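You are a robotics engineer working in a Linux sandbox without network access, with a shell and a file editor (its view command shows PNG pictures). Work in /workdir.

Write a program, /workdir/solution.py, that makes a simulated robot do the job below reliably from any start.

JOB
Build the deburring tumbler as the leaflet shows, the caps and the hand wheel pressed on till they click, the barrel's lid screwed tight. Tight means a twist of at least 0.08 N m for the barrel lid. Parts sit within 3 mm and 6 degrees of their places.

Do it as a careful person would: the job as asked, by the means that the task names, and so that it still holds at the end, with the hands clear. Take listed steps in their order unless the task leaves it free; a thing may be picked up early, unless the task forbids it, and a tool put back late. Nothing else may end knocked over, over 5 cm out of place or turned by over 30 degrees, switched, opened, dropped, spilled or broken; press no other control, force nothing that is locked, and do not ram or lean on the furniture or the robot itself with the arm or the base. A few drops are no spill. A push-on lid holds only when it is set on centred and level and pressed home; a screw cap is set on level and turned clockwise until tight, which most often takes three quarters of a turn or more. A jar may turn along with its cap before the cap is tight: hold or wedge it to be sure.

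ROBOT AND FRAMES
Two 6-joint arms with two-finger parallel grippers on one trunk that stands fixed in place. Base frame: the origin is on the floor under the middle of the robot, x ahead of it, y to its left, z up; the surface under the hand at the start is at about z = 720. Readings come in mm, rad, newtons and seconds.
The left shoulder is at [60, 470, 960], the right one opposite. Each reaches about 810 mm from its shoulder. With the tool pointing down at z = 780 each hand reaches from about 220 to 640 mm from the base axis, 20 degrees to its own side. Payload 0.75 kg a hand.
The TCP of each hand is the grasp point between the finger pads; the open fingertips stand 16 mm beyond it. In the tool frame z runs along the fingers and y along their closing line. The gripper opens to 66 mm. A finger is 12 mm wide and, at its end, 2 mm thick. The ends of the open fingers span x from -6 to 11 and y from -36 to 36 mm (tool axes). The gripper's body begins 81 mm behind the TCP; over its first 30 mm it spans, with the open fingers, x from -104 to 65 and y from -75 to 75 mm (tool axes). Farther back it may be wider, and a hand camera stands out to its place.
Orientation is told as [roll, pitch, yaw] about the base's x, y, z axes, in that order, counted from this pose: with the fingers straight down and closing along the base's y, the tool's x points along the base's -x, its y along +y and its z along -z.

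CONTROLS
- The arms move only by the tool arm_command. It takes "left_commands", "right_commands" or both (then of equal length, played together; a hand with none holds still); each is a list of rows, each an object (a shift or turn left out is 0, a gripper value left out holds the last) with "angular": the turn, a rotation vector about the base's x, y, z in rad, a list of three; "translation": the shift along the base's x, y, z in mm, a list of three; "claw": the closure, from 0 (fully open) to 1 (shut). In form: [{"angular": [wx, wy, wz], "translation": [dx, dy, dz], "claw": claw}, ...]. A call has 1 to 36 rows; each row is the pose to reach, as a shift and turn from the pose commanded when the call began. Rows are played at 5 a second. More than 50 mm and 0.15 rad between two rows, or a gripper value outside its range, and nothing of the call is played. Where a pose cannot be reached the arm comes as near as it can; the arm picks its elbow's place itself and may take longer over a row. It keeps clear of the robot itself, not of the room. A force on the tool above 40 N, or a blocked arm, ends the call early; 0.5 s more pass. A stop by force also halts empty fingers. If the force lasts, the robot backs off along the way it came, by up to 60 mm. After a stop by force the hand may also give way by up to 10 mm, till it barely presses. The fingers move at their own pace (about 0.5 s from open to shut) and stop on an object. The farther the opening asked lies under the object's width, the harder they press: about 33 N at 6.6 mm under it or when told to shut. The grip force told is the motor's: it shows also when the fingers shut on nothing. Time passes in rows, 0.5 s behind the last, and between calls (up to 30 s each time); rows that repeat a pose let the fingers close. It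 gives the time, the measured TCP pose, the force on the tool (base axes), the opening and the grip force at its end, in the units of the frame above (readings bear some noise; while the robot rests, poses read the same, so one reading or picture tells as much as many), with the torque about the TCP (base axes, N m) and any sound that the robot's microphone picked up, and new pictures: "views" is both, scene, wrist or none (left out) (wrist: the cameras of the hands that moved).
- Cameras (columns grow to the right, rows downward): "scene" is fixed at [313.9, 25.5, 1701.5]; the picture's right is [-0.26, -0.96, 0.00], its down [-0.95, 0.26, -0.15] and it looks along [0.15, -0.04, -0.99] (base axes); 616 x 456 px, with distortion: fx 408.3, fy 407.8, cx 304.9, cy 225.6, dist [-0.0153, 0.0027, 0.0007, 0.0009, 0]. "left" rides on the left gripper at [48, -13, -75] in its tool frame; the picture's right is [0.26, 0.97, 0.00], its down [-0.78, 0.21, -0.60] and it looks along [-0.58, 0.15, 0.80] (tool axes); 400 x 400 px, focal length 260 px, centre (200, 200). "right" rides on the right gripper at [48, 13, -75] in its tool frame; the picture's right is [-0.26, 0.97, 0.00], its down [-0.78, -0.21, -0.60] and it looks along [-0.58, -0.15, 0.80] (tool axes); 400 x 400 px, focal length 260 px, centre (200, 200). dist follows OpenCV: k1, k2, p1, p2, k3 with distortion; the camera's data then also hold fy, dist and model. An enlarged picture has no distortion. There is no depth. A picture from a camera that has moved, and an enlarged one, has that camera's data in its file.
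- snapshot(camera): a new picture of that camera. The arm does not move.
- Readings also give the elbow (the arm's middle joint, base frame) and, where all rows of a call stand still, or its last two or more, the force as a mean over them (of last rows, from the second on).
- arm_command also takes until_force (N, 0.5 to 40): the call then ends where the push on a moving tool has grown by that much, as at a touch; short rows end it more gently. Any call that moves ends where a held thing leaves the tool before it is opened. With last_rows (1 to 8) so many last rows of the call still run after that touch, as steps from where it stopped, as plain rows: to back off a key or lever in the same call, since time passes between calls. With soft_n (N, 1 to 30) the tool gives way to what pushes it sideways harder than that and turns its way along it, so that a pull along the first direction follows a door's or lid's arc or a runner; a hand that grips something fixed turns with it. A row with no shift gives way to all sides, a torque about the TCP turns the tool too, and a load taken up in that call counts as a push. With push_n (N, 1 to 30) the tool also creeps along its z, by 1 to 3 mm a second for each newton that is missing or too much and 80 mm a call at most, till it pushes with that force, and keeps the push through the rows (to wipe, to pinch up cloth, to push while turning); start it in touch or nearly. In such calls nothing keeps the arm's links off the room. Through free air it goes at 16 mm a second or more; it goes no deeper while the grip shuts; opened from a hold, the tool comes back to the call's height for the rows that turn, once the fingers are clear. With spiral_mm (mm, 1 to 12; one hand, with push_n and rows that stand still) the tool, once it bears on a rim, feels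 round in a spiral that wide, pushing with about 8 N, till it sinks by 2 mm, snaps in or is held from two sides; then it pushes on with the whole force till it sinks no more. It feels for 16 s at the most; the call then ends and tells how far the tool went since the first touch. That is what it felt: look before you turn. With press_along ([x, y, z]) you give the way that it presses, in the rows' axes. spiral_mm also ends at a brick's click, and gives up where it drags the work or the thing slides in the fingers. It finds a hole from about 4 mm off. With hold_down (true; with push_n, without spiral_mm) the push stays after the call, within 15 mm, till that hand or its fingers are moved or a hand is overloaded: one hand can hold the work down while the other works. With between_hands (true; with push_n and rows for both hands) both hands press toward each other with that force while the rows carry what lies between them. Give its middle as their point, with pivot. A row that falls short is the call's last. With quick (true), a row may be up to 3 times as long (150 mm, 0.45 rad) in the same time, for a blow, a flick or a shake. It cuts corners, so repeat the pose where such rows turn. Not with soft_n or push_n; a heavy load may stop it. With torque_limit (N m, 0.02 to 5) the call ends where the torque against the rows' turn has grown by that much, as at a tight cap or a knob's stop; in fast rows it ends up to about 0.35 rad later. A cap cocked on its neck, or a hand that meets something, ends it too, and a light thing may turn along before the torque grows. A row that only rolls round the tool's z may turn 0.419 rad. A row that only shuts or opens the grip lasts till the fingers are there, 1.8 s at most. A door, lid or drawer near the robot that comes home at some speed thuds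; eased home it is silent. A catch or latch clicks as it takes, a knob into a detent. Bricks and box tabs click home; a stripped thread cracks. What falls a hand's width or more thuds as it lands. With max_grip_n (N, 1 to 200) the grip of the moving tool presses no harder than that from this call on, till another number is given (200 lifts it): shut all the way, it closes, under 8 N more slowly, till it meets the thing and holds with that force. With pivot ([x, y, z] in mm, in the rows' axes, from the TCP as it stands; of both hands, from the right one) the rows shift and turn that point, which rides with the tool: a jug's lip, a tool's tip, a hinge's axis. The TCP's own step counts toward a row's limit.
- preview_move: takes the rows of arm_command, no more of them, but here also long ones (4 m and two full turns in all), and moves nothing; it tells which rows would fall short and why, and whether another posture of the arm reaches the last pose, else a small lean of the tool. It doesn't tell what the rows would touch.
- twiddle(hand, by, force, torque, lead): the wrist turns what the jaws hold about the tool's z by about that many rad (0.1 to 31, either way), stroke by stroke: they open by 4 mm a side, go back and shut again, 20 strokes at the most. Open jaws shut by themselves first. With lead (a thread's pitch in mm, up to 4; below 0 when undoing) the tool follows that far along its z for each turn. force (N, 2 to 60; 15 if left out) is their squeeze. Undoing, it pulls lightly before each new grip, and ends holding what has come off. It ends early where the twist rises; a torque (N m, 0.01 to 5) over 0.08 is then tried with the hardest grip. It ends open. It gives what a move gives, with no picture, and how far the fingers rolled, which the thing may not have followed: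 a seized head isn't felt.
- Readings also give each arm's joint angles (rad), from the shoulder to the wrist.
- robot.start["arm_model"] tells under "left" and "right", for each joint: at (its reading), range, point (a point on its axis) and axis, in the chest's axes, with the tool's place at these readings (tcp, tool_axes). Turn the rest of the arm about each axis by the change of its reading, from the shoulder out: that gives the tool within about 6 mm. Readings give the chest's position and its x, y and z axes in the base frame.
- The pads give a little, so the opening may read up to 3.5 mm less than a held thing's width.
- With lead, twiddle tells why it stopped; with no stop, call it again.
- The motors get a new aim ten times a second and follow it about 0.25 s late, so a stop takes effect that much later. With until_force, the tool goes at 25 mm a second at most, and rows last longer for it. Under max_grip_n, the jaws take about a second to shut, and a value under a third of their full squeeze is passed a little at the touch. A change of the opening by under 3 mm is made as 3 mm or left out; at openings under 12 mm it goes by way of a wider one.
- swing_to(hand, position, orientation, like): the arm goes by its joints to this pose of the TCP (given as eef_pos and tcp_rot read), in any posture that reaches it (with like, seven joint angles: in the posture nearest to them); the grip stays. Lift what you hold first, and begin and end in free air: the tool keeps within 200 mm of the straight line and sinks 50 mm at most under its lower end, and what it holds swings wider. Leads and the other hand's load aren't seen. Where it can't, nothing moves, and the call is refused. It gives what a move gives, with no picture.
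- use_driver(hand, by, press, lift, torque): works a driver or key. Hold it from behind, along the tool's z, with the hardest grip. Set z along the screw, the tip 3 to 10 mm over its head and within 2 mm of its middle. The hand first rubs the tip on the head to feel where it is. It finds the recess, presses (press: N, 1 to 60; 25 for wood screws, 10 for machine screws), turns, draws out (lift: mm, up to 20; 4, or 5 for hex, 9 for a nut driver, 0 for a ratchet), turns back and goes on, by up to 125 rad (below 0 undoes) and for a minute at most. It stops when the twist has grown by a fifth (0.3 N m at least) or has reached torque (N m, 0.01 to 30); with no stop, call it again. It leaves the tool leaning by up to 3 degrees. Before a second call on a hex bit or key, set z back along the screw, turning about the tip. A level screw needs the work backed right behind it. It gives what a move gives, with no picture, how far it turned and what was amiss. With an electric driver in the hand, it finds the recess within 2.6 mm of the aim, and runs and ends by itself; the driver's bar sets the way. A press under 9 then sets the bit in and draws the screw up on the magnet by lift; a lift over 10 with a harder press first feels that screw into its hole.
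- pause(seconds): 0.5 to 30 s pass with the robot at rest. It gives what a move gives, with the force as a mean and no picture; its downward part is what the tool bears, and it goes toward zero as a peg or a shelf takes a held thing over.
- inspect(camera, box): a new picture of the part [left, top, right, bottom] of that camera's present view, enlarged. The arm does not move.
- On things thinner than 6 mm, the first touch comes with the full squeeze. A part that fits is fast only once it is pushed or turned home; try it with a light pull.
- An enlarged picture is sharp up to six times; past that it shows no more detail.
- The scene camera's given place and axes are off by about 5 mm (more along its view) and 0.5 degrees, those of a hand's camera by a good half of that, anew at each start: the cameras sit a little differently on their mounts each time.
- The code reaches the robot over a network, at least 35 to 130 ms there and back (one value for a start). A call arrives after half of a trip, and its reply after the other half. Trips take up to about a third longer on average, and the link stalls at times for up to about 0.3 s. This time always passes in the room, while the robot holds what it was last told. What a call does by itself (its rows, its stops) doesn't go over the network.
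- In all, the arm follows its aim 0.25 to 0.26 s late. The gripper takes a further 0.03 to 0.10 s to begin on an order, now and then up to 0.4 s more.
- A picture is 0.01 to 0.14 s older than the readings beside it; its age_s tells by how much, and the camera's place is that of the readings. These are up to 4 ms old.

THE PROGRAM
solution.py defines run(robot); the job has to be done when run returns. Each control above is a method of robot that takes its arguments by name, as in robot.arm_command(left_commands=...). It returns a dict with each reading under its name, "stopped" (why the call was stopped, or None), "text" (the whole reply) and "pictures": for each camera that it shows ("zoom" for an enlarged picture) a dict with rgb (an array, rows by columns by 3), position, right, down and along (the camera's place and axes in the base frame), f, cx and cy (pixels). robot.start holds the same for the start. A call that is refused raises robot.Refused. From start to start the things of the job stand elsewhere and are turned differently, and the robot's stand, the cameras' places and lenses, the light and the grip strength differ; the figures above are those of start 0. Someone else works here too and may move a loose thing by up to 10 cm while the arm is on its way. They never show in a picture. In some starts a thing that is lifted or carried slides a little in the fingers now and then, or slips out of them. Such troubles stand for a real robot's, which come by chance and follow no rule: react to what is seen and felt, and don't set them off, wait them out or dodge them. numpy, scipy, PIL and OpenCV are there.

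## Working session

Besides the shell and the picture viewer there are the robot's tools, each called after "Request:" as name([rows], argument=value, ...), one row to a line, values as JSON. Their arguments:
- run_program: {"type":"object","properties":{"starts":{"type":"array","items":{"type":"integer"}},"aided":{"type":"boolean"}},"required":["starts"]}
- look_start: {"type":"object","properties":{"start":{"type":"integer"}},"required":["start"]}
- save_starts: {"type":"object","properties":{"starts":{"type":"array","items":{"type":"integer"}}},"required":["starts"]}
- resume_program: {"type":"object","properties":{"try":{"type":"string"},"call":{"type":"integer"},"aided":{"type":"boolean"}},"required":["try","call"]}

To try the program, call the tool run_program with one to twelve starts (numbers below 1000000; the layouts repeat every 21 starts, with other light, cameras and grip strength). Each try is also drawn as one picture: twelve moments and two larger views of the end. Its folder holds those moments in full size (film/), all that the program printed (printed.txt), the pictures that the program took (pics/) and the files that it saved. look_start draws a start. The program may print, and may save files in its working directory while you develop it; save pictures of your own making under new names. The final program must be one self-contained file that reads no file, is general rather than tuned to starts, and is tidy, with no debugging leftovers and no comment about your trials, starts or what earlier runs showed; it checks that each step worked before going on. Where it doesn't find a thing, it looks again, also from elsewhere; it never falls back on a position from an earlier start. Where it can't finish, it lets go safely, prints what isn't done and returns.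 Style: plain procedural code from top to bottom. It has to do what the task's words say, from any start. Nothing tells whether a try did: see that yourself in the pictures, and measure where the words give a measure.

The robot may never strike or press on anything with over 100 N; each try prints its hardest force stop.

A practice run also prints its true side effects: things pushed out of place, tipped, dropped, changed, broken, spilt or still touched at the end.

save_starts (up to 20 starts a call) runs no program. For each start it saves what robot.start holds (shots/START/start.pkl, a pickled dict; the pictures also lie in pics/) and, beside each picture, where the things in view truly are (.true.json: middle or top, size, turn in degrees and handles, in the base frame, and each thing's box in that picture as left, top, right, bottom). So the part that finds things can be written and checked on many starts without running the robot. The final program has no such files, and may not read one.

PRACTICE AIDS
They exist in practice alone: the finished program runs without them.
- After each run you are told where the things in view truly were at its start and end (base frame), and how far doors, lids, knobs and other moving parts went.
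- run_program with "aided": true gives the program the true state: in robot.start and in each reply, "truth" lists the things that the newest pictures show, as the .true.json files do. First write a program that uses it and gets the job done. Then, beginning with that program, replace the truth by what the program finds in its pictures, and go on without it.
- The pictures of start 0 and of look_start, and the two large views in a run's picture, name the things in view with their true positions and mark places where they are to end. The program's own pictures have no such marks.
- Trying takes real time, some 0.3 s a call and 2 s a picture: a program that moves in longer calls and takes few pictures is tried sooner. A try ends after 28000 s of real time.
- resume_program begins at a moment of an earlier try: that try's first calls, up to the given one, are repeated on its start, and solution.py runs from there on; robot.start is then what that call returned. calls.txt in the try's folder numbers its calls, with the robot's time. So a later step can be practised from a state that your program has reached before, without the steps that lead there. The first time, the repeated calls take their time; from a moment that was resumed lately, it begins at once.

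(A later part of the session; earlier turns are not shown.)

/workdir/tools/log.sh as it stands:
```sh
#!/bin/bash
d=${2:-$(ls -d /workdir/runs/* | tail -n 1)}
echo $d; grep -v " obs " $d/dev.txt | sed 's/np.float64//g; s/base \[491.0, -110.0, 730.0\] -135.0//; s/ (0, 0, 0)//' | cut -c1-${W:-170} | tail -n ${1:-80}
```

```bash
cd /workdir; W=170 tools/log.sh 90; cat $(ls -d runs/* | tail -n 1)/printed.txt | tail
```

```text
/workdir/runs/032_start5
[549] same 0.00 depth -90.14 [-7.8  0.7 83. ] 89 [-56.6   0.   84. ] 89
[553]    4 roll -21.6 [10.94  1.28 78.57] F[10.17 -2.44  2.9 ] T[ 0.27  0.13 -0.03] w55.4 4.9 | L 45.3 [ 0.01 -0.08 -0.05]
[555] same 0.48 depth -89.78 [-8.5  0.  78. ] 91 [-57.3   0.7  78. ] 91
[559]    4 roll -21.9 [11.58  0.74 77.42] F[11.3  -3.71  1.7 ] T[ 0.25  0.12 -0.01] w55.8 4.7 | L 45.5 [-0.13 -0.15 -0.16]
[561] same 0.47 depth -89.57 [-8.5  0.  78. ] 91 [-57.3   0.7  78. ] 91
[565]    4 roll -21.7 [11.82  0.29 77.48] F[11.09 -3.64  2.9 ] T[0.23 0.13 0.01] w55.7 6.4 | L 45.1 [0.13 0.01 0.  ]
[567] same 0.57 depth -89.42 [-8.5  0.  78. ] 90 [-56.6   0.   78. ] 90
[571]    4 roll -21.8 [10.62  0.71 78.13] F[10.95 -2.65  2.9 ] T[0.22 0.11 0.08] w55.5 5.9 | L 45.2 [ 0.03  0.   -0.1 ]
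[573] same 0.87 depth -89.22 [-8.5  0.  79. ] 89 [-56.6   0.   79. ] 89
[577]    4 roll -21.8 [11.48  1.3  77.45] F[11.73 -3.29  2.3 ] T[0.21 0.11 0.01] w55.7 3.7 | L 45.4 [-0.12 -0.09 -0.17]
[579] same 0.64 depth -88.96 [-7.8  0.7 79. ] 89 [-55.9   0.7  80. ] 89
[583]    4 roll -21.8 [11.77  0.04 77.37] F[10.95 -3.64  1.5 ] T[0.21 0.15 0.06] w55.4 5.6 | L 45.3 [ 0.11 -0.05  0.07]
[585] same 0.83 depth -88.56 [-7.1  0.  79. ] 90 [-55.2   0.   80. ] 90
[589]    4 roll -22.0 [11.63 -0.13 77.03] F[ 9.04 -3.99  0.8 ] T[0.21 0.11 0.  ] w55.7 4.2 | L 45.2 [-0.06  0.01 -0.12]
[591] same 0.93 depth -88.29 [-7.1  0.  79. ] 89 [-53.7   0.   80. ] 89
[595]    7 roll -22.0 [11.59  0.17 77.61] F[ 9.68 -3.07  1.6 ] T[ 0.22  0.11 -0.01] w55.4 8.8 | L 45.3 [-0.11 -0.03 -0.17]
[597] same 0.92 depth -87.95 [-5.7  0.  79. ] 89 [-52.3   0.   79. ] 89
[601]    7 roll -21.7 [10.32  1.16 78.13] F[11.51 -3.78  2.  ] T[0.21 0.18 0.02] w55.5 9.4 | L 45.4 [-0.13 -0.16 -0.17]
[603] same 0.89 depth -87.54 [-7.1  0.  78. ] 90 [-53.    0.7  78. ] 90
[607]    10 roll -21.9 [11.78  0.46 76.84] F[10.95 -3.36  0.6 ] T[ 0.18  0.11 -0.02] w55.7 8.7 | L 45.3 [-0.09 -0.11 -0.12]
[609] same 0.90 depth -87.09 [-7.1  0.  78. ] 90 [-53.    0.7  78. ] 90
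[613]    10 roll -21.8 [10.73  0.95 78.54] F[10.03 -2.3   2.4 ] T[ 0.18  0.11 -0.01] w55.7 8.5 | L 45.2 [ 0.04 -0.04 -0.02]
[615] same 0.87 depth -86.72 [-6.4 -0.7 78. ] 90 [-52.3   0.   78. ] 90
[619]    15 roll -21.7 [11.09  0.74 78.26] F[ 9.18 -3.14  1.8 ] T[0.26 0.05 0.03] w55.4 12.7 | L 45.2 [-0.   -0.01  0.05]
[621] same 0.87 depth -86.34 [-6.4 -0.7 78. ] 90 [-51.6  -0.7  78. ] 90
[625]    15 roll -21.7 [11.02  0.63 77.56] F[10.24 -3.36  0.9 ] T[ 0.48  0.04 -0.04] w55.4 12.9 | L 45.3 [-0.25 -0.02  0.06]
[627] same 0.73 depth -85.98 [-7.1  0.  78. ] 90 [-52.3   0.   78. ] 90
[631]    22 roll -21.4 [10.1   1.82 78.41] F[ 5.65 -2.14  0.8 ] T[0.57 0.06 0.  ] w55.4 19.7 | L 45.2 [-0.28 -0.01  0.05]
[633] same 0.79 depth -85.92 [-7.1  0.  77. ] 90 [-52.3   0.   77. ] 90
[637]    22 roll -21.9 [13.57 -3.79 73.12] F[10.74 -4.7  -2.3 ] T[ 0.45  0.11 -0.19] w52.2 18.4 | L 45.7 [-0.43 -0.42  0.13]
[639] same 0.02 depth -85.73 [-5.7 -1.4 84. ] 94 [-50.9   0.   80. ] 94
[643]    22 roll -22.1 [13.1  -7.19 73.13] F[10.66 -5.34 -0.8 ] T[ 0.47  0.03 -0.23] w51.0 17.5 | L 45.6 [-0.5  -0.18  0.09]
[645] same 0.39 depth -85.73 [-4.9 -2.1 89. ] 98 [-49.5  -1.4  83. ] 98
[649]    22 roll -22.1 [11.75 -8.12 75.19] F[ 9.11 -4.48 -0.8 ] T[ 0.47  0.17 -0.14] w51.2 19.0 | L 45.6 [-0.48 -0.28  0.12]
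[651] same 0.18 depth -85.73 [-5.7 -2.8 91. ] 98 [-50.2  -3.5  85. ] 98
[655]    22 roll -22.4 [ 13.28 -11.33  71.78] F[ 6.21 -3.27 -3.8 ] T[ 0.23 -0.26  0.03] w49.0 19.3 | L 45.9 [-0.43 -0.39  0.09]
[657] same -0.23 depth -85.73 [-4.9 -3.5 95. ] 102 [-49.5  -4.2  86. ] 102
[661]    22 roll -22.3 [ 13.48 -11.81  71.51] F[ 8.47 -6.39 -1.3 ] T[ 0.48  0.03 -0.18] w48.8 18.5 | L 45.9 [-0.5  -0.4   0.22]
[663] same 0.67 depth -85.73 [-4.9 -3.5 96. ] 102 [-48.8  -4.9  87. ] 102
[667]    22 roll -22.3 [ 12.77 -12.02  72.19] F[10.87 -6.68 -1.5 ] T[ 0.48  0.04 -0.13] w48.8 17.4 | L 45.8 [-0.47 -0.27  0.1 ]
[669] same -0.05 depth -85.73 [-3.5 -3.5 98. ] 103 [-47.4  -4.9  88. ] 103
[673]    22 roll -22.3 [ 12.25 -12.17  74.06] F[10.52 -5.05  0.  ] T[ 0.51  0.1  -0.04] w48.8 18.2 | L 45.7 [-0.48 -0.27  0.09]
[675] same -0.18 depth -85.73 [ -3.5  -3.5 100. ] 104 [-47.4  -6.4  89. ] 104
[679]    22 roll -22.5 [ 11.24 -15.58  75.32] F[10.23 -6.04  0.2 ] T[ 0.5   0.15 -0.09] w49.0 18.6 | L 45.6 [-0.18 -0.2   0.29]
[681] same -0.10 depth -85.73 [ -2.8  -5.7 101. ] 100 [-46.7  -9.9  93. ] 100
[685]    22 roll -22.6 [ 12.3  -17.68  73.65] F[10.37 -6.61 -1.1 ] T[ 0.55  0.1  -0.09] w48.6 17.4 | L 45.6 [-0.5  -0.2   0.13]
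[687] same 0.11 depth -85.73 [ -2.8  -8.5 101. ] 99 [-47.4 -10.6  94. ] 99
[691]    22 roll -22.4 [ 12.89 -17.57  73.21] F[10.51 -7.17 -0.6 ] T[ 0.52  0.1  -0.09] w48.3 18.6 | L 45.6 [-0.52 -0.23  0.13]
[693] same 0.97 depth -85.73 [ -2.1  -7.8 101. ] 99 [-46.7  -9.9  94. ] 99
[697]    !! stopped in row 12 (left hand): the held thing left the tool; the commanded pose is now the measured one ['stopped in row 12 (left hand): the held thing left t
  File "solution.py", line 1591, in run
    roll_hand(22,-22);now=-22;say('  ',grip[still],tq(''))
    ~~~~~~~~~^^^^^^^^
  File "solution.py", line 1433, in roll_hand
    follow("right", straight("right", S.arms["right"].wish, [roll_pose(roll) for roll in np.linspace(start, end, 7)]), 12)
    ~~~~~~^^^^^^^^^^^^^^^^^^^^^^^^^^^^^^^^^^^^^^^^^^^^^^^^^^^^^^^^^^^^^^^^^^^^^^^^^^^^^^^^^^^^^^^^^^^^^^^^^^^^^^^^^^^^^^^^
  File "solution.py", line 824, in follow
    raise Trouble(f"the {hand} arm did not get there: {reply['stopped'] or 'out of reach'}")
<run_path>.Trouble: the right arm did not get there: stopped in row 12 (left hand): the held thing left the tool; the commanded pose is now the measured one
```

```bash
cd /workdir && cp -r src bak/src_0520 && wc -l src/* && cat src/a_math.py src/b_shapes.py src/c_vision.py
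```

```text
   86 src/a_math.py
  136 src/b_shapes.py
  219 src/c_vision.py
   88 src/d_arms.py
  202 src/e_world.py
  155 src/f_motion.py
  103 src/g_room.py
  140 src/h_planning.py
  122 src/i_handling.py
  219 src/j_fitting.py
 1470 total
"""Builds the deburring tumbler in the order of its leaflet.

Lengths are in mm and angles in rad.  A pose is a 4 x 4 matrix in the robot's base frame.
"""
from functools import lru_cache
from types import SimpleNamespace

import cv2
import numpy as np
from scipy.optimize import least_squares
from scipy.spatial import ConvexHull
from scipy.spatial.transform import Rotation

S = SimpleNamespace()
HANDS = ("left", "right")
X, Y, Z = np.eye(3)
DEG = np.pi / 180


class Trouble(Exception):
    """A step did not work out."""


# ---------------------------------------------------------------- poses

def turn(vector):
    return cv2.Rodrigues(np.array(vector, float))[0]


def turn_vector(matrix):
    return Rotation.from_matrix(matrix).as_rotvec()


def pose(position=(0, 0, 0), rotation=np.eye(3)):
    result = np.eye(4)
    result[:3, :3] = rotation
    result[:3, 3] = position
    return result


def inverse(a):
    return pose(-a[:3, :3].T @ a[:3, 3], a[:3, :3].T)


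def apply(a, points):
    return np.asarray(points, float) @ a[:3, :3].T + a[:3, 3]


def unit(vector):
    return vector / (np.linalg.norm(vector, axis=-1, keepdims=True) + 1e-12)


def norm(vector):
    return float(np.linalg.norm(vector))


def wrap(angle, period=2 * np.pi):
    return (angle + period / 2) % period - period / 2


def angle_between(a, b):
    return float(np.arccos(np.clip(unit(a) @ unit(b), -1, 1)))


def turn_onto(a, b):
    """The smallest rotation that takes direction a to direction b."""
    return turn(unit(np.cross(a, b)) * angle_between(a, b))


def heading(vector):
    return float(np.arctan2(vector[1], vector[0]))


def nudged(a, step):
    """Pose a, shifted and turned about its own origin; the step is in base axes."""
    return pose(a[:3, 3] + step[:3], turn(step[3:]) @ a[:3, :3])


def difference(a, b):
    """The step that takes pose b to pose a."""
    return np.r_[a[:3, 3] - b[:3, 3], turn_vector(a[:3, :3] @ b[:3, :3].T)]


def shifted(a, shift):
    return pose(a[:3, 3] + shift, a[:3, :3])

# ---------------------------------------------------------------- shapes
# A shape has points on its edges (position, tangent, the normals of both faces, weight), round
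# walls about its z axis, and convex solids that hide what lies behind them.

STEP = 1.5


def line(a, b, first, second, weight=1.0, trim=0.8):
    a, b = np.array(a, float), np.array(b, float)
    length = norm(b - a)
    along = np.linspace(trim, length - trim, max(2, int((length - 2 * trim) / STEP) + 1))
    rest = np.r_[unit(b - a), first, second, weight]
    return np.c_[a + along[:, None] * unit(b - a), np.tile(rest, (len(along), 1))]


def rectangle(centre, half_x, half_y, face, outward=1, weight=1.0, trim=0.8):
    corners = np.array(centre) + np.array([[-1, -1, 0], [1, -1, 0], [1, 1, 0], [-1, 1, 0]]) * [half_x, half_y, 0]
    return np.vstack([line(corners[i], corners[(i + 1) % 4], face, outward * side, weight, trim)
                      for i, side in enumerate((-Y, X, Y, -X))])


def uprights(half_x, half_y, low, high, weight=1.0):
    return np.vstack([line([a * half_x, b * half_y, low], [a * half_x, b * half_y, high], a * X, b * Y, weight)
                      for a in (-1, 1) for b in (-1, 1)])


def circle(radius, height, first, second, weight=1.0):
    """The faces' normals are given as (outward, upward)."""
    angles = np.linspace(0, 2 * np.pi, int(2 * np.pi * radius / STEP), endpoint=False)
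    out = np.c_[np.cos(angles), np.sin(angles), 0 * angles]
    return np.c_[out * radius + height * Z, np.cross(Z, out), unit(out * first[0] + Z * first[1]),
                 unit(out * second[0] + Z * second[1]), weight + 0 * angles]


def corners(low, high):
    return np.array([[x, y, z] for x in (low[0], high[0]) for y in (low[1], high[1]) for z in (low[2], high[2])], float)


def drum(radius, low, high):
    angles = np.arange(16) * np.pi / 8
    return np.array([[radius * np.cos(a), radius * np.sin(a), z] for a in angles for z in (low, high)])


def make_shape(edges, bodies, tubes=(), tint=None, crease=0.7, rough=0.13):
    solids = [np.unique(np.round(ConvexHull(body).equations, 6), axis=0) for body in bodies]
    points = np.vstack(bodies)
    middle = (points.min(0) + points.max(0)) / 2
    return SimpleNamespace(edges=np.vstack(edges) if edges else np.zeros((0, 13)), solids=solids, bodies=bodies,
                           tubes=tubes, tint=tint, crease=crease, rough=rough, middle=middle,
                           radius=np.linalg.norm(points - middle, axis=1).max())


def disc(radius, low, high, weight=1.0):
    """Both rims of a round body."""
    return np.vstack([circle(radius, low, (1, 0), (0, -1), weight), circle(radius, high, (1, 0), (0, 1), weight)])


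def block_shape(slot=4.6, floor=33.5):
    edges = [uprights(7.95, 11.95, 0, 46), rectangle([0, 0, 0], 7.95, 11.95, -Z)]
    for side in (-1, 1):
        edges.append(rectangle([0, side * (11.95 + slot) / 2, 45.95], 7.95, (11.95 - slot) / 2, Z))
        edges += [line([end * 7.95, side * slot, floor + slot], [end * 7.95, side * slot, 46], end * X, -side * Y, 0.6)
                  for end in (-1, 1)]
    return make_shape(edges, [corners([-8, -12, 0], [8, 12, floor]), corners([-8, -12, 0], [8, -slot, 46]),
                              corners([-8, slot, 0], [8, 12, 46])], tint="pale", crease=0.5)


def cap_shape(length=10.85, width=14.85, leg=12.25, lip=6.4):
    edges = [rectangle([0, 0, 11.9], length, width, Z), uprights(length, width, 0, 11.9, 0.7)]
    for side in (-1, 1):
        edges += [line([-length, side * width, 0], [length, side * width, 0], side * Y, -Z),
                  line([side * length, -leg, lip], [side * length, leg, lip], side * X, -Z, 0.6)]
        edges += [line([end * length, side * leg, 0], [end * length, side * leg, lip], end * X, -side * Y, 0.6)
                  for end in (-1, 1)]
    return make_shape(edges, [corners([-11, -15, lip], [11, 15, 12]), corners([-11, -15, 0], [11, -leg, 12]),
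                              corners([-11, leg, 0], [11, 15, 12])], tint="orange")


def roller_shape(end, tint):
    """The axis is z, from the short end to the end given."""
    parts = [(9, -46, 46), (12.5, -49, -46), (12.5, 46, 49), (5, -63.3, 63.3), (4, -81, end)]
    edges = [disc(12.5, -49, -46), disc(12.5, 46, 49), disc(5, -63.3, 63.3, 0.6), disc(4, -81, end)]
    tubes = [(9, -46, 46, 1.0), (5, -63.3, -49, 0.6), (5, 49, 63.3, 0.6), (4, -81, -63.3, 0.6), (4, 63.3, end, 0.6)]
    return make_shape(edges, [drum(*part) for part in parts], tubes, tint)


def barrel_shape(wall=82.0, shoulder=85.0, flat=25.0, neck=13.0, top=96.6):
    edges = [circle(28, 0.5, (1, 0), (0, -1)), circle(28, wall, (1, 0), (0.7, 0.7)),
             circle(flat, shoulder, (0.7, 0.7), (0, 1), 0.6), circle(neck, top, (1, 0), (0, 1))]
    return make_shape(edges, [np.vstack([drum(28, 0, wall), drum(flat, 0, shoulder)]), drum(neck, shoulder, top)],
                      [(28, 1, wall, 1.0), (neck, shoulder, top, 1.0)], "yellow", 0.5)


def wheel_shape(rim=19.4, hub=8.0, under=6.0):
    return make_shape([disc(rim, under, 17.9), circle(hub, 0, (1, 0), (0, -1))], [drum(20, under, 18), drum(hub, 0, under)],
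                      [(rim, under, 18, 1.0), (hub, 0, under, 1.0)], "black", 0.3, 0.4)


def lid_shape(rim=16.45, top=13.9):
    return make_shape([disc(rim, 0, top)], [drum(16.5, 0, 14)], [(rim, 0, top, 1.0)], "black", 0.4)


def pan_shape(length=51.5, width=28.5, top=19.2):
    edges = [rectangle([0, 0, top], length, width, Z, trim=4), rectangle([0, 0, 0.5], length, width, -Z, weight=0.3, trim=4)]
    return make_shape(edges, [corners([-length, -width, 0], [length, width, 20])], crease=0.15)


@lru_cache(maxsize=None)
def finger_shape(width):
    """Both fingers in the tool's frame."""
    edges, bodies = [], []
    for side in (-1, 1):
        spots = np.array([[-1.3, 0, 16], [9.17, 0.31, 16], [-24.3, 6.22, -50], [17.81, 21.99, -30], [9.17, 0, 16],
                          [-1.3, 0.5, 16], [-12, 22, -30], [32, 6, -46], [20, 26, -50], [-14, 26, -50]])
        spots[:, 1] = side * (spots[:, 1] + width / 2 + 0.14)
        bodies.append(spots)
        edges += [line(spots[0], spots[4], -side * Y, Z), line(spots[0], spots[2], -side * Y, -X),
                  line(spots[1], spots[3], X, side * Y)]
    return make_shape(edges, bodies)


HAND = make_shape([], [corners([-22, -60, -73], [24, 60, -50]), corners([-24, -76, -97], [26, 76, -73]),
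                       corners([-106, -26, -137], [-24, 26, -95]), corners([47, -22, -93], [66, 22, -71]),
                       corners([-32, -30, -220], [28, 30, -97])])
SOCKETS = [(-72.0, 21.0), (-72.0, -21.0), (72.0, 21.0), (72.0, -21.0)]
BASE = make_shape(
    [rectangle([0, 0, 20], 87.9, 55.9, Z), rectangle([0, 0, 0], 88, 56, -Z, weight=0.3), uprights(87.9, 55.9, 0, 20),
     rectangle([0, 0, 20], 52.7, 29.7, Z, -1, trim=4)]
    + [rectangle([x, y, 20], 8.55, 12.55, Z, -1, trim=1.5) for x, y in SOCKETS],
    [corners([-88, -56, 0], [88, 56, 20])], tint="blue")
REST = make_shape([], [corners([x - 5, -45, 0], [x + 5, 45, 22]) for x in (-57, 57)] + [corners([-62, -45, 0], [62, 45, 3])])
TRUNK = make_shape([], [corners([-150, -560, -400], [177, 560, -130])])
LEAFLET = make_shape([], [np.array([[x, y, z] for x in (-210, 210) for y, z in ((0, 0), (150, 265), (193, 0))], float)])
SHAPES = {"base": BASE, "pan": pan_shape(), "block": block_shape(), "drive": roller_shape(103, None),
          "idle": roller_shape(81, None), "cap": cap_shape(), "wheel": wheel_shape(), "barrel": barrel_shape(),
          "lid": lid_shape()}
# ---------------------------------------------------------------- pictures

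WOOD = np.array([1.26, 1.0, 0.69])
BLURS = (1.0, 2.0, 4.0)


def make_view(picture, camera, place=None):
    """A picture with the pose of its camera; the colour cast is taken out."""
    image = picture["rgb"].astype(np.float32)
    focal, centre = float(picture["f"]), np.array([picture["cx"], picture["cy"]], float)
    if picture.get("dist") is not None:
        lens = np.array([[focal, 0, centre[0]], [0, picture.get("fy", focal), centre[1]], [0, 0, 1]])
        plain = np.array([[focal, 0, centre[0]], [0, focal, centre[1]], [0, 0, 1]])
        image = cv2.undistort(image, lens, np.array(picture["dist"], float), None, plain)
    if place is None:
        axes = np.c_[picture["right"], picture["down"], picture["along"]]
        place = pose(picture["position"], Rotation.from_matrix(axes).as_matrix())
    return SimpleNamespace(image=image * S.balance[camera], focal=focal, centre=centre, place=place,
                           camera=camera, maps={})


def project(view, points):
    local = apply(inverse(view.place), points)
    return local[..., :2] / np.maximum(local[..., 2:], 1.0) * view.focal + view.centre


def rays(view, pixels):
    pixels = np.asarray(pixels, float)
    local = np.concatenate([(pixels - view.centre) / view.focal, np.ones(pixels.shape[:-1] + (1,))], -1)
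    return local @ view.place[:3, :3].T


def on_level(view, pixels, height):
    along = rays(view, pixels)
    return view.place[:3, 3] + along * (height - view.place[2, 3]) / along[..., 2:]


def in_frame(view, pixels, margin=4):
    size = np.array(view.image.shape[1::-1])
    return np.all((pixels > margin) & (pixels < size - 1 - margin), axis=-1)


def lookup(image, pixels):
    grid = pixels.reshape(pixels.shape[0], -1, 2).astype(np.float32)
    values = cv2.remap(image, grid, None, cv2.INTER_LINEAR, borderMode=cv2.BORDER_CONSTANT)
    return values.reshape(pixels.shape[:-1] + image.shape[2:])


def ramp(value, low, high):
    return np.clip((value - low) / (high - low), 0, 1)


def likeness(view, tint):
    """How much each pixel has the colour of a part, from 0 to 1."""
    if tint not in view.maps:
        r, g, b = cv2.split(cv2.GaussianBlur(view.image, (0, 0), 1.0) + 4)
        if tint == "blue":
            result = ramp((b - r) / (b + r), 0.04, 0.16)
        elif tint == "orange":
            result = ramp((r - g) / (r + g), 0.17, 0.26) * ramp((r - b) / (r + b), 0.25, 0.38)
        elif tint == "red":
            result = ramp((r - g) / (r + g), 0.16, 0.26) * ramp((g - b) / (g + b), 0.2, 0.1)
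        elif tint == "yellow":
            result = ramp((g - b) / (g + b), 0.3, 0.42) * ramp((r - g) / (r + g), 0.19, 0.14)
        elif tint == "black":
            result = ramp(np.maximum(r, g) / np.percentile(r, 80), 0.62, 0.42) * ramp(abs(b - r) / (b + r), 0.32, 0.22)
        elif tint == "pale":
            result = ramp((r - b) / (r + b), 0.22, 0.13) * ramp((b - r) / (b + r), 0.2, 0.1) \
                * ramp(g / np.percentile(g, 70), 0.35, 0.6)
        else:
            result = np.ones_like(r)
        view.maps[tint] = result.astype(np.float32)
    return view.maps[tint]


def edge_map(view, blur):
    """Strength and direction of the edges at one scale, as a vector of twice the edge's angle."""
    if blur not in view.maps:
        smooth = cv2.GaussianBlur(view.image, (0, 0), blur)
        level = cv2.GaussianBlur(view.image.mean(2), (0, 0), 3 + blur) + 25
        gx = cv2.Sobel(smooth, cv2.CV_32F, 1, 0) / level[..., None] * (blur + 0.6) / 8
        gy = cv2.Sobel(smooth, cv2.CV_32F, 0, 1) / level[..., None] * (blur + 0.6) / 8
        xx, xy, yy = (gx * gx).sum(2), (gx * gy).sum(2), (gy * gy).sum(2)
        total = xx + yy
        scale = 1 / (np.sqrt(total) + 1e-6) / (np.sqrt(total) + 0.12)
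        view.maps[blur] = np.dstack([(xx - yy) * scale, 2 * xy * scale]).astype(np.float32)
    return view.maps[blur]


# ---------------------------------------------------------------- matching a shape to a picture

def hidden(eye, points, blockers, margin):
    """Which points lie behind one of the (shape, pose) pairs."""
    result = np.zeros(len(points), bool)
    for shape, place in blockers:
        back = inverse(place)
        start, ends = apply(back, eye), apply(back, points)
        for planes in shape.solids:
            a = planes[:, :3] @ start + planes[:, 3] - margin
            b = ends @ planes[:, :3].T + planes[:, 3] - margin
            cut = a / np.where(abs(a - b) < 1e-9, 1e-9, a - b)
            enter = np.where((a > 0) & (b <= 0), cut, 0).max(1)
            leave = np.where((a <= 0) & (b > 0), cut, 1).min(1)
            result |= (enter < leave) & ~((a > 0) & (b > 0)).any(1)
    return result


def visible_edges(view, shape, place, blockers, margin=4):
    """Points on the edges in sight: position, tangent, way into the part (base axes) and weight."""
    eye = apply(inverse(place), view.place[:3, 3])
    rows = [shape.edges]
    for radius, low, high, weight in shape.tubes:
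        spread = np.arccos(min(1.0, radius / max(np.hypot(eye[0], eye[1]), 1e-6)))
        for side in (-1, 1):
            angle = heading(eye) + side * spread
            out = np.array([np.cos(angle), np.sin(angle), 0])
            rows.append(line(out * radius + low * Z, out * radius + high * Z, unit(eye), out, weight))
    rows = np.vstack(rows)
    to_eye = unit(eye - rows[:, :3])
    first, second = (rows[:, 6:9] * to_eye).sum(1), (rows[:, 9:12] * to_eye).sum(1)
    inward = -np.where((first < second)[:, None], rows[:, 6:9], rows[:, 9:12])
    weight = rows[:, 12] * np.where(np.minimum(first, second) > 0.05, shape.crease, 1.0)
    weight = weight * np.linalg.norm(np.cross(rows[:, 3:6], to_eye), axis=1)
    points = apply(place, rows[:, :3])
    keep = (np.maximum(first, second) > 0.08) & (weight > 0.05) & in_frame(view, project(view, points), margin)
    keep &= (points - view.place[:3, 3]) @ view.place[:3, 2] > 20
    keep[keep] = ~hidden(view.place[:3, 3], points[keep], [(shape, place)], -0.35)
    keep[keep] = ~hidden(view.place[:3, 3], points[keep], blockers, 0.6)
    rotation = place[:3, :3].T
    return points[keep], rows[keep, 3:6] @ rotation, inward[keep] @ rotation, weight[keep]


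def edge_geometry(view, points, tangents, inward, pivot):
    """Pixels, outward normals, pixels per mm, and how the pixels move with a step about the pivot."""
    local = apply(inverse(view.place), points)
    scale = view.focal / local[:, 2]
    axes = view.place[:3, :3].T
    slope = (axes[None, :2] - (local[:, :2] / local[:, 2:])[:, :, None] * axes[2]) * scale[:, None, None]
    normals = unit(np.einsum("nij,nj->ni", slope, tangents))[:, ::-1] * [1, -1]
    normals *= np.where(np.einsum("ni,nij,nj->n", normals, slope, inward) > 0, -1, 1)[:, None]
    motion = np.concatenate([slope, np.cross((points - pivot)[:, None], slope)], axis=2)
    return local[:, :2] * scale[:, None] + view.centre, normals, scale, motion


def search(view, shape, place, covariance, blockers):
    """The likeliest step of the shape, from many trial steps drawn from its uncertainty."""
    points, tangents, inward, weight = visible_edges(view, shape, place, blockers, margin=-10)
    if len(points) < 8:
        return np.zeros(6)
    some = slice(None, None, len(points) // 140 + 1)
    pixels, normals, _, motion = edge_geometry(view, points[some], tangents[some], inward[some], place[:3, 3])
    weight = weight[some] / weight[some].sum()
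    values, vectors = np.linalg.eigh(covariance)
    root = vectors * np.sqrt(np.maximum(values, 0))
    _, spread, ways = np.linalg.svd(np.einsum("ni,nij->nj", normals, motion) @ root * np.sqrt(weight)[:, None],
                                    full_matrices=False)
    if spread[0] < 0.7:
        return np.zeros(6)
    root = root @ ways.T
    motion = (motion @ root).reshape(-1, 6).T
    doubled = np.c_[normals[:, 0] ** 2 - normals[:, 1] ** 2, 2 * normals[:, 0] * normals[:, 1]]
    random = np.random.default_rng(0)
    trials = random.normal(size=(int(np.clip(60 * spread[0] ** 1.5, 300, 4000)), 6)) * 1.25
    trials[0] = 0
    levels = [blur for blur in BLURS[::-1] if blur < max(spread[0] / 1.5, 1.5)]
    for blur, jitter in [(b, j) for b in levels for j in (1.2, 0.6)] + [(BLURS[0], 0)]:
        moved = pixels + (trials @ motion).reshape(len(trials), -1, 2)
        fit = np.maximum((lookup(edge_map(view, blur), moved) * doubled).sum(2), 0)
        if shape.tint:
            fit = (fit + 0.15) * (0.35 + 0.65 * lookup(likeness(view, shape.tint), moved - normals * (1.5 + blur)))
        score = fit @ weight - 0.006 * (trials ** 2).sum(1)
        best = trials[np.argsort(-score)[:25]]
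        reach = np.minimum(jitter * blur / np.maximum(spread, 1e-6), 0.6)
        trials = np.vstack([best, np.repeat(best, 24, axis=0) + random.normal(size=(600, 6)) * reach * 0.7])
    return root @ best[0]


def match(view, shape, place, covariance, blockers=()):
    """Fits a shape's edges.  Gives the step from place, the evidence as a matrix, and the share of edges found."""
    step = search(view, shape, place, covariance, blockers)
    prior = np.linalg.inv(covariance)
    smooth = cv2.GaussianBlur(view.image, (0, 0), 0.7)
    evidence, share, length = np.zeros((6, 6)), 0.0, 0.0
    for window in (2.0, 1.5, 1.2, 1.0):
        now = nudged(place, step)
        points, tangents, inward, weight = visible_edges(view, shape, now, blockers)
        if len(points) < 8:
            return np.zeros(6), np.zeros((6, 6)), 0.0, 0.0
        pixels, normals, scale, motion = edge_geometry(view, points, tangents, inward, now[:3, 3])
        motion = np.einsum("ni,nij->nj", normals, motion)
        offsets = np.arange(-8, 8.1, 0.5)
        across = pixels[:, None] + normals[:, None] * offsets[:, None]
        sideways = (normals[:, ::-1] * [1, -1])[:, None]
        profile = sum(lookup(smooth, across + sideways * k) for k in (-2, -1, 0, 1, 2)) / 5
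        slope = np.linalg.norm(profile[:, 2:] - profile[:, :-2], axis=2)
        slope *= in_frame(view, across, 1)[:, 2:] & in_frame(view, across, 1)[:, :-2]
        slope /= profile[:, 12:21].mean((1, 2))[:, None] + 25
        slope = np.maximum(slope - np.percentile(slope, 30, axis=1)[:, None], 0)
        offsets = offsets[1:-1]
        width = window * np.hypot(0.9, 1.7 * shape.rough * scale)[:, None]
        peak = (slope * np.exp(-0.5 * (offsets / width) ** 2)).argmax(1)
        found = offsets[peak]
        for _ in range(3):
            near = slope ** 2 * np.exp(-0.5 * ((offsets - found[:, None]) / 1.3) ** 2) + 1e-12
            found = (near * offsets).sum(1) / near.sum(1)
        strength = slope[np.arange(len(peak)), peak]
        sure = strength ** 2 / (strength ** 2 + 0.025 ** 2)
        noise = np.hypot(0.35, shape.rough * scale)
        change = np.zeros(6)
        for _ in range(4):
            miss = (found - motion @ change) / noise
            trust = weight * sure / (1 + (miss / (1.2 * window)) ** 2) ** 2 / noise ** 2 * STEP / 12
            evidence = motion.T @ (motion * trust[:, None])
            change = np.linalg.solve(evidence + prior, motion.T @ (trust * found) - prior @ step)
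        step = difference(nudged(now, change), place)
        share = float((weight * sure * (abs(miss) < 2.5)).sum() / weight.sum())
        length = float(weight.sum() * STEP)
    return step, evidence, share, length
```

```bash
cd /workdir && cat src/d_arms.py src/e_world.py
```

```text
# ---------------------------------------------------------------- the arms' geometry

JOINTS = [0, 1, 3, 4, 5, 6]
FLIP = np.diag([-1.0, 1.0, -1.0])


def chain(arm, joints):
    """The tool's pose, and each joint's axis and a point on it."""
    motion, axes, points = np.eye(4), np.empty((6, 3)), np.empty((6, 3))
    for i in range(6):
        axes[i], points[i] = motion[:3, :3] @ arm.axes[i], apply(motion, arm.points[i])
        rotation = turn(arm.axes[i] * joints[i])
        motion = motion @ pose(arm.points[i] - rotation @ arm.points[i], rotation)
    return motion @ arm.tool, axes, points


def forward(arm, joints):
    return chain(arm, joints)[0]


def jacobian(arm, joints, pivot=None):
    tool, axes, points = chain(arm, joints)
    return np.vstack([np.cross(axes, (tool[:3, 3] if pivot is None else pivot) - points).T, axes.T])


def make_arm(model, chest):
    at = np.array(model["at"])[JOINTS]
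    axes = Rotation.from_matrix(np.array(model["tool_axes"]).T).as_matrix()
    arm = SimpleNamespace(axes=unit(np.array(model["axis"])[JOINTS]) @ chest[:3, :3].T,
                          points=apply(chest, np.array(model["point"])[JOINTS]), tool=chest @ pose(model["tcp"], axes),
                          limits=np.array(model["range"])[JOINTS], joints=at, offsets=np.zeros(6),
                          aim=at, wish=at, bias=np.zeros(6), in_step=False)
    arm.tool, arm.axes, arm.points = chain(arm, -at)
    arm.shoulder = arm.points[1]
    arm.upper, arm.lower = arm.points[2] - arm.points[1], arm.points[4] - arm.points[2]
    arm.wrist = apply(inverse(arm.tool), arm.points[4])
    return arm


def refine(arm, target, joints, roll=None):
    """The joints near the given ones that bring the tool to the target.

    Where the wrist is nearly straight, the forearm stays near the given roll and the tool's axes give way.
    """
    weights = np.array([1, 1, 1, 30, 30, 30])
    keep = np.diag([0, 0, 0, 0 if roll is None else 3.0, 0, 0])
    for _ in range(12):
        slope = jacobian(arm, joints) * weights[:, None]
        miss = difference(target, forward(arm, joints)) * weights
        step = np.linalg.solve(slope.T @ slope + keep + 0.1 * np.eye(6), slope.T @ miss + keep @ ((roll or 0) - joints))
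        joints = joints + step * min(1.0, 0.4 / (abs(step).max() + 1e-9))
        if abs(step).max() < 2e-5:
            break
    return joints


def posture(arm, target, near, reach, margin):
    """Joints that bring the tool to the target with the elbow up, or None."""
    way = apply(target, arm.wrist) - arm.shoulder
    span, flat, upper, lower = norm(way), norm(way[:2]), norm(arm.upper), norm(arm.lower)
    if not 200 < span < min(reach, upper + lower):
        return None
    rise = np.arctan2(way[2], flat) + np.arccos((upper ** 2 + span ** 2 - lower ** 2) / (2 * upper * span))
    fall = np.arctan2(way[2] - upper * np.sin(rise), flat - upper * np.cos(rise))
    ahead = np.cross(arm.axes[1], Z)
    second = np.arctan2(arm.upper[2], arm.upper @ ahead) - rise
    third = wrap(np.arctan2(arm.lower[2], arm.lower @ ahead) - fall - second)
    joints = np.array([wrap(heading(way) - heading(ahead)) * arm.axes[0, 2], second, third, 0, 0, 0])
    tool, axes, _ = chain(arm, joints)
    frame = np.c_[axes[3], axes[4], np.cross(axes[3], axes[4])]
    m = frame.T @ target[:3, :3] @ tool[:3, :3].T @ frame
    roll, bend, spin = np.arctan2(m[1, 0], -m[2, 0]), np.arccos(np.clip(m[0, 0], -1, 1)), np.arctan2(m[0, 1], m[0, 2])
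    if abs(wrap(roll - near[3])) > np.pi / 2:
        roll, bend, spin = wrap(roll + np.pi), -bend, wrap(spin + np.pi)
    joints[3:] = roll, bend, spin
    if np.any(joints - arm.offsets < arm.limits[:, 0] + margin) or np.any(joints - arm.offsets > arm.limits[:, 1] - margin):
        return None
    return joints


def aimed(azimuth, tilt, spin=0.0):
    """The tool's axes: fingers down, swung outward by tilt, facing along azimuth, spun about the fingers."""
    return turn(Z * azimuth) @ turn(-Y * tilt) @ FLIP @ turn(Z * spin)


def bearing(hand, point):
    return heading(point - S.arms[hand].shoulder)

# ---------------------------------------------------------------- what is where
# Each thing has a pose relative to its parent: the table, the base, or a hand.  One Kalman filter holds
# the errors of all these poses (in each thing's own axes) and the offsets of the arms' joints.

def spread(shift, angle):
    return np.r_[np.broadcast_to(shift, 3), np.broadcast_to(angle, 3) * DEG]


def new_slot(sigma):
    start = len(S.covariance)
    S.covariance = np.pad(S.covariance, (0, 6))
    S.covariance[start:, start:] = np.diag(np.square(sigma))
    return slice(start, start + 6)


def settle(name, parent, local, sigma, shape=None):
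    """Takes a thing to be at this pose in its parent, whatever was known before."""
    if name not in S.things:
        S.things[name] = SimpleNamespace(slot=new_slot(sigma), shape=shape)
    thing = S.things[name]
    thing.parent, thing.local = parent, local
    S.covariance[thing.slot], S.covariance[:, thing.slot] = 0, 0
    loosen(name, sigma)


def loosen(name, sigma):
    slot = S.things[name].slot
    S.covariance[slot, slot] += np.diag(np.square(sigma))


def place(name):
    if name is None:
        return np.eye(4)
    if name in HANDS:
        return forward(S.arms[name], S.arms[name].joints + S.arms[name].offsets) @ S.things[name].local
    return place(S.things[name].parent) @ S.things[name].local


def middle(name):
    return apply(place(name), S.things[name].shape.middle)


def lever(frame, pivot):
    """Takes a step in a frame's own axes to a step about the pivot, in base axes."""
    rotation = frame[:3, :3]
    return np.block([[rotation, np.cross(rotation.T, pivot - frame[:3, 3]).T], [np.zeros((3, 3)), rotation]])


def sensitivity(name, pivot):
    """How a thing moves with each of the filter's unknowns."""
    result = np.zeros((6, len(S.covariance)))
    while name is not None:
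        result[:, S.things[name].slot] = lever(place(name), pivot)
        if name in HANDS:
            arm = S.arms[name]
            result[:, arm.slot] = jacobian(arm, arm.joints + arm.offsets, pivot)
        name = S.things[name].parent
    return result


def relative(name, other):
    pivot = place(name)[:3, 3]
    return sensitivity(name, pivot) - sensitivity(other, pivot)


def doubt(name, other):
    """The covariance of one thing's pose as seen from another."""
    slope = relative(name, other)
    return slope @ S.covariance @ slope.T


def learn(slope, evidence, pull):
    """Takes in a measurement of slope @ unknowns, given as an information matrix and vector."""
    cross = S.covariance @ slope.T
    gain = cross @ np.linalg.inv(np.eye(len(slope)) + evidence @ slope @ cross)
    change = gain @ pull
    S.covariance = S.covariance - gain @ evidence @ cross.T
    S.covariance = (S.covariance + S.covariance.T) / 2
    for thing in S.things.values():
        step = change[thing.slot]
        thing.local = thing.local @ pose(step[:3], turn(step[3:]))
    for arm in S.arms.values():
        arm.offsets = arm.offsets + change[arm.slot]


def rewrite(name, rows):
    """Makes a thing's errors the given combination of the present unknowns."""
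    change = np.eye(len(S.covariance))
    change[S.things[name].slot] = rows
    S.covariance = change @ S.covariance @ change.T


def adopt(name, parent):
    """From now on the thing moves with this parent."""
    now, thing = place(name), S.things[name]
    rewrite(name, np.linalg.solve(lever(now, now[:3, 3]), relative(name, parent)))
    thing.parent, thing.local = parent, inverse(place(parent)) @ now


def relabel(name, change):
    """Gives a thing other axes, as its symmetry allows."""
    thing = S.things[name]
    rows = np.zeros((6, len(S.covariance)))
    rows[:, thing.slot] = np.linalg.inv(lever(change, np.zeros(3)))
    rewrite(name, rows)
    thing.local = thing.local @ change


def take_readings(reply):
    S.readings.update({key: value for key, value in reply.items() if key != "pictures"})
    for hand in HANDS:
        if hand + "_eef_pos" not in reply:
            continue
        arm, thing = S.arms[hand], S.things[hand]
        told = pose(reply[hand + "_eef_pos"], Rotation.from_euler("xyz", reply[hand + "_tcp_rot"]).as_matrix() @ FLIP)
        joints = np.array(reply[hand + "_joint angles"])[JOINTS]
        joints = refine(arm, told, joints, joints[3])
        kept = np.exp(-norm(joints - arm.joints) / 0.6)
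        arm.joints, arm.told = joints, told
        rewrite(hand, np.eye(len(S.covariance))[thing.slot] * kept)
        loosen(hand, FLEX * np.sqrt(1 - kept ** 2))
        thing.local = nudged(np.eye(4), difference(thing.local, np.eye(4)) * kept)
        if reply[hand + "_grip_width"] != arm.width:
            arm.width = reply[hand + "_grip_width"]
            S.things[hand + " fingers"].shape = finger_shape(arm.width)
    return reply


FLEX = spread(0.7, 0.25)


def set_up(robot):
    start = robot.start
    S.robot, S.readings, S.things, S.arms, S.covariance = robot, {}, {}, {}, np.zeros((0, 0))
    S.balance = {camera: np.ones(3, np.float32) for camera in HANDS + ("scene",)}
    S.lenses = {camera: make_view(picture, camera) for camera, picture in start["pictures"].items()}
    chest = pose(start["chest position"], Rotation.from_matrix(np.array(start["chest axes"]).T).as_matrix())
    for hand in HANDS:
        arm = S.arms[hand] = make_arm(start["arm_model"][hand], chest)
        arm.slot, arm.width = new_slot(np.array([1.2, 1.5, 1.5, 2.8, 2.8, 2.8]) * DEG), None
        settle(hand, None, np.eye(4), FLEX, HAND)
        settle(hand + " fingers", hand, np.eye(4), np.zeros(6))
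    take_readings(start)
    for hand in HANDS:
        settle(hand + " camera", hand, inverse(S.arms[hand].told) @ S.lenses[hand].place, spread(3.0, 0.3))
    settle("trunk", None, chest, np.zeros(6), TRUNK)
    settle("scene camera", None, S.lenses["scene"].place, spread([5, 5, 10], 0.5))
    settle("table", None, pose([0, 0, TABLE]), spread([0, 0, 2], 0))
    settle("edge", "table", pose([0, -2000, 0]), np.zeros(6))


TABLE = 720.0


# ---------------------------------------------------------------- looking

def snapshot(camera):
    return make_view(take_readings(S.robot.snapshot(camera=camera))["pictures"][camera], camera)


def close_up(camera, points, border=8.0):
    """An enlarged picture that holds the points, with a border in mm."""
    lens = S.lenses[camera]
    lens.place = place(camera + " camera")
    pixels = project(lens, points)
    size = np.array(lens.image.shape[1::-1], float)
    extent = np.ptp(pixels, axis=0) + 2 * border * lens.focal / norm(np.mean(points, 0) - lens.place[:3, 3])
    box = size * np.clip((extent / size).max(), 1 / 6, 1)
    low = np.clip((pixels.min(0) + pixels.max(0) - box) / 2, 0, size - box)
    reply = S.robot.inspect(camera=camera, box=[int(value) for value in np.r_[low, low + box]])
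    return make_view(reply["pictures"]["zoom"], camera)


def in_the_way(view, name):
    """The other things that may hide part of this one."""
    eye, target, own = view.place[:3, 3], middle(name), S.things[name].shape.radius
    result = []
    for other, thing in S.things.items():
        if thing.shape and other not in (name, view.camera):
            along = np.clip((middle(other) - eye) @ unit(target - eye), 0, norm(target - eye))
            if norm(middle(other) - eye - along * unit(target - eye)) < own + thing.shape.radius:
                result.append((thing.shape, place(other)))
    return result


def observe(view, name, least=0.4):
    """Fits a thing in a picture and learns from it.  Gives the share of its edges found, None if out of sight."""
    view.place = place(view.camera + " camera")
    slope = relative(name, view.camera + " camera")
    shape, ray = S.things[name].shape, middle(name) - view.place[:3, 3]
    errors = np.hstack([np.diag(spread(0.08, 0.06 + 3 / shape.radius)), np.r_[ray * 0.12 / shape.radius, 0, 0, 0][:, None]])
    errors = lever(pose(middle(name)), place(name)[:3, 3]) @ errors
    floor = errors @ errors.T
    prior = slope @ S.covariance @ slope.T + floor
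    step, evidence, share, length = match(view, shape, place(name), prior, in_the_way(view, name))
    if length < 15:
        return None
    if share >= least:
        soften = np.linalg.inv(np.eye(6) + evidence @ floor)
        learn(slope, soften @ evidence, soften @ (evidence + np.linalg.inv(prior)) @ step)
    return share
```

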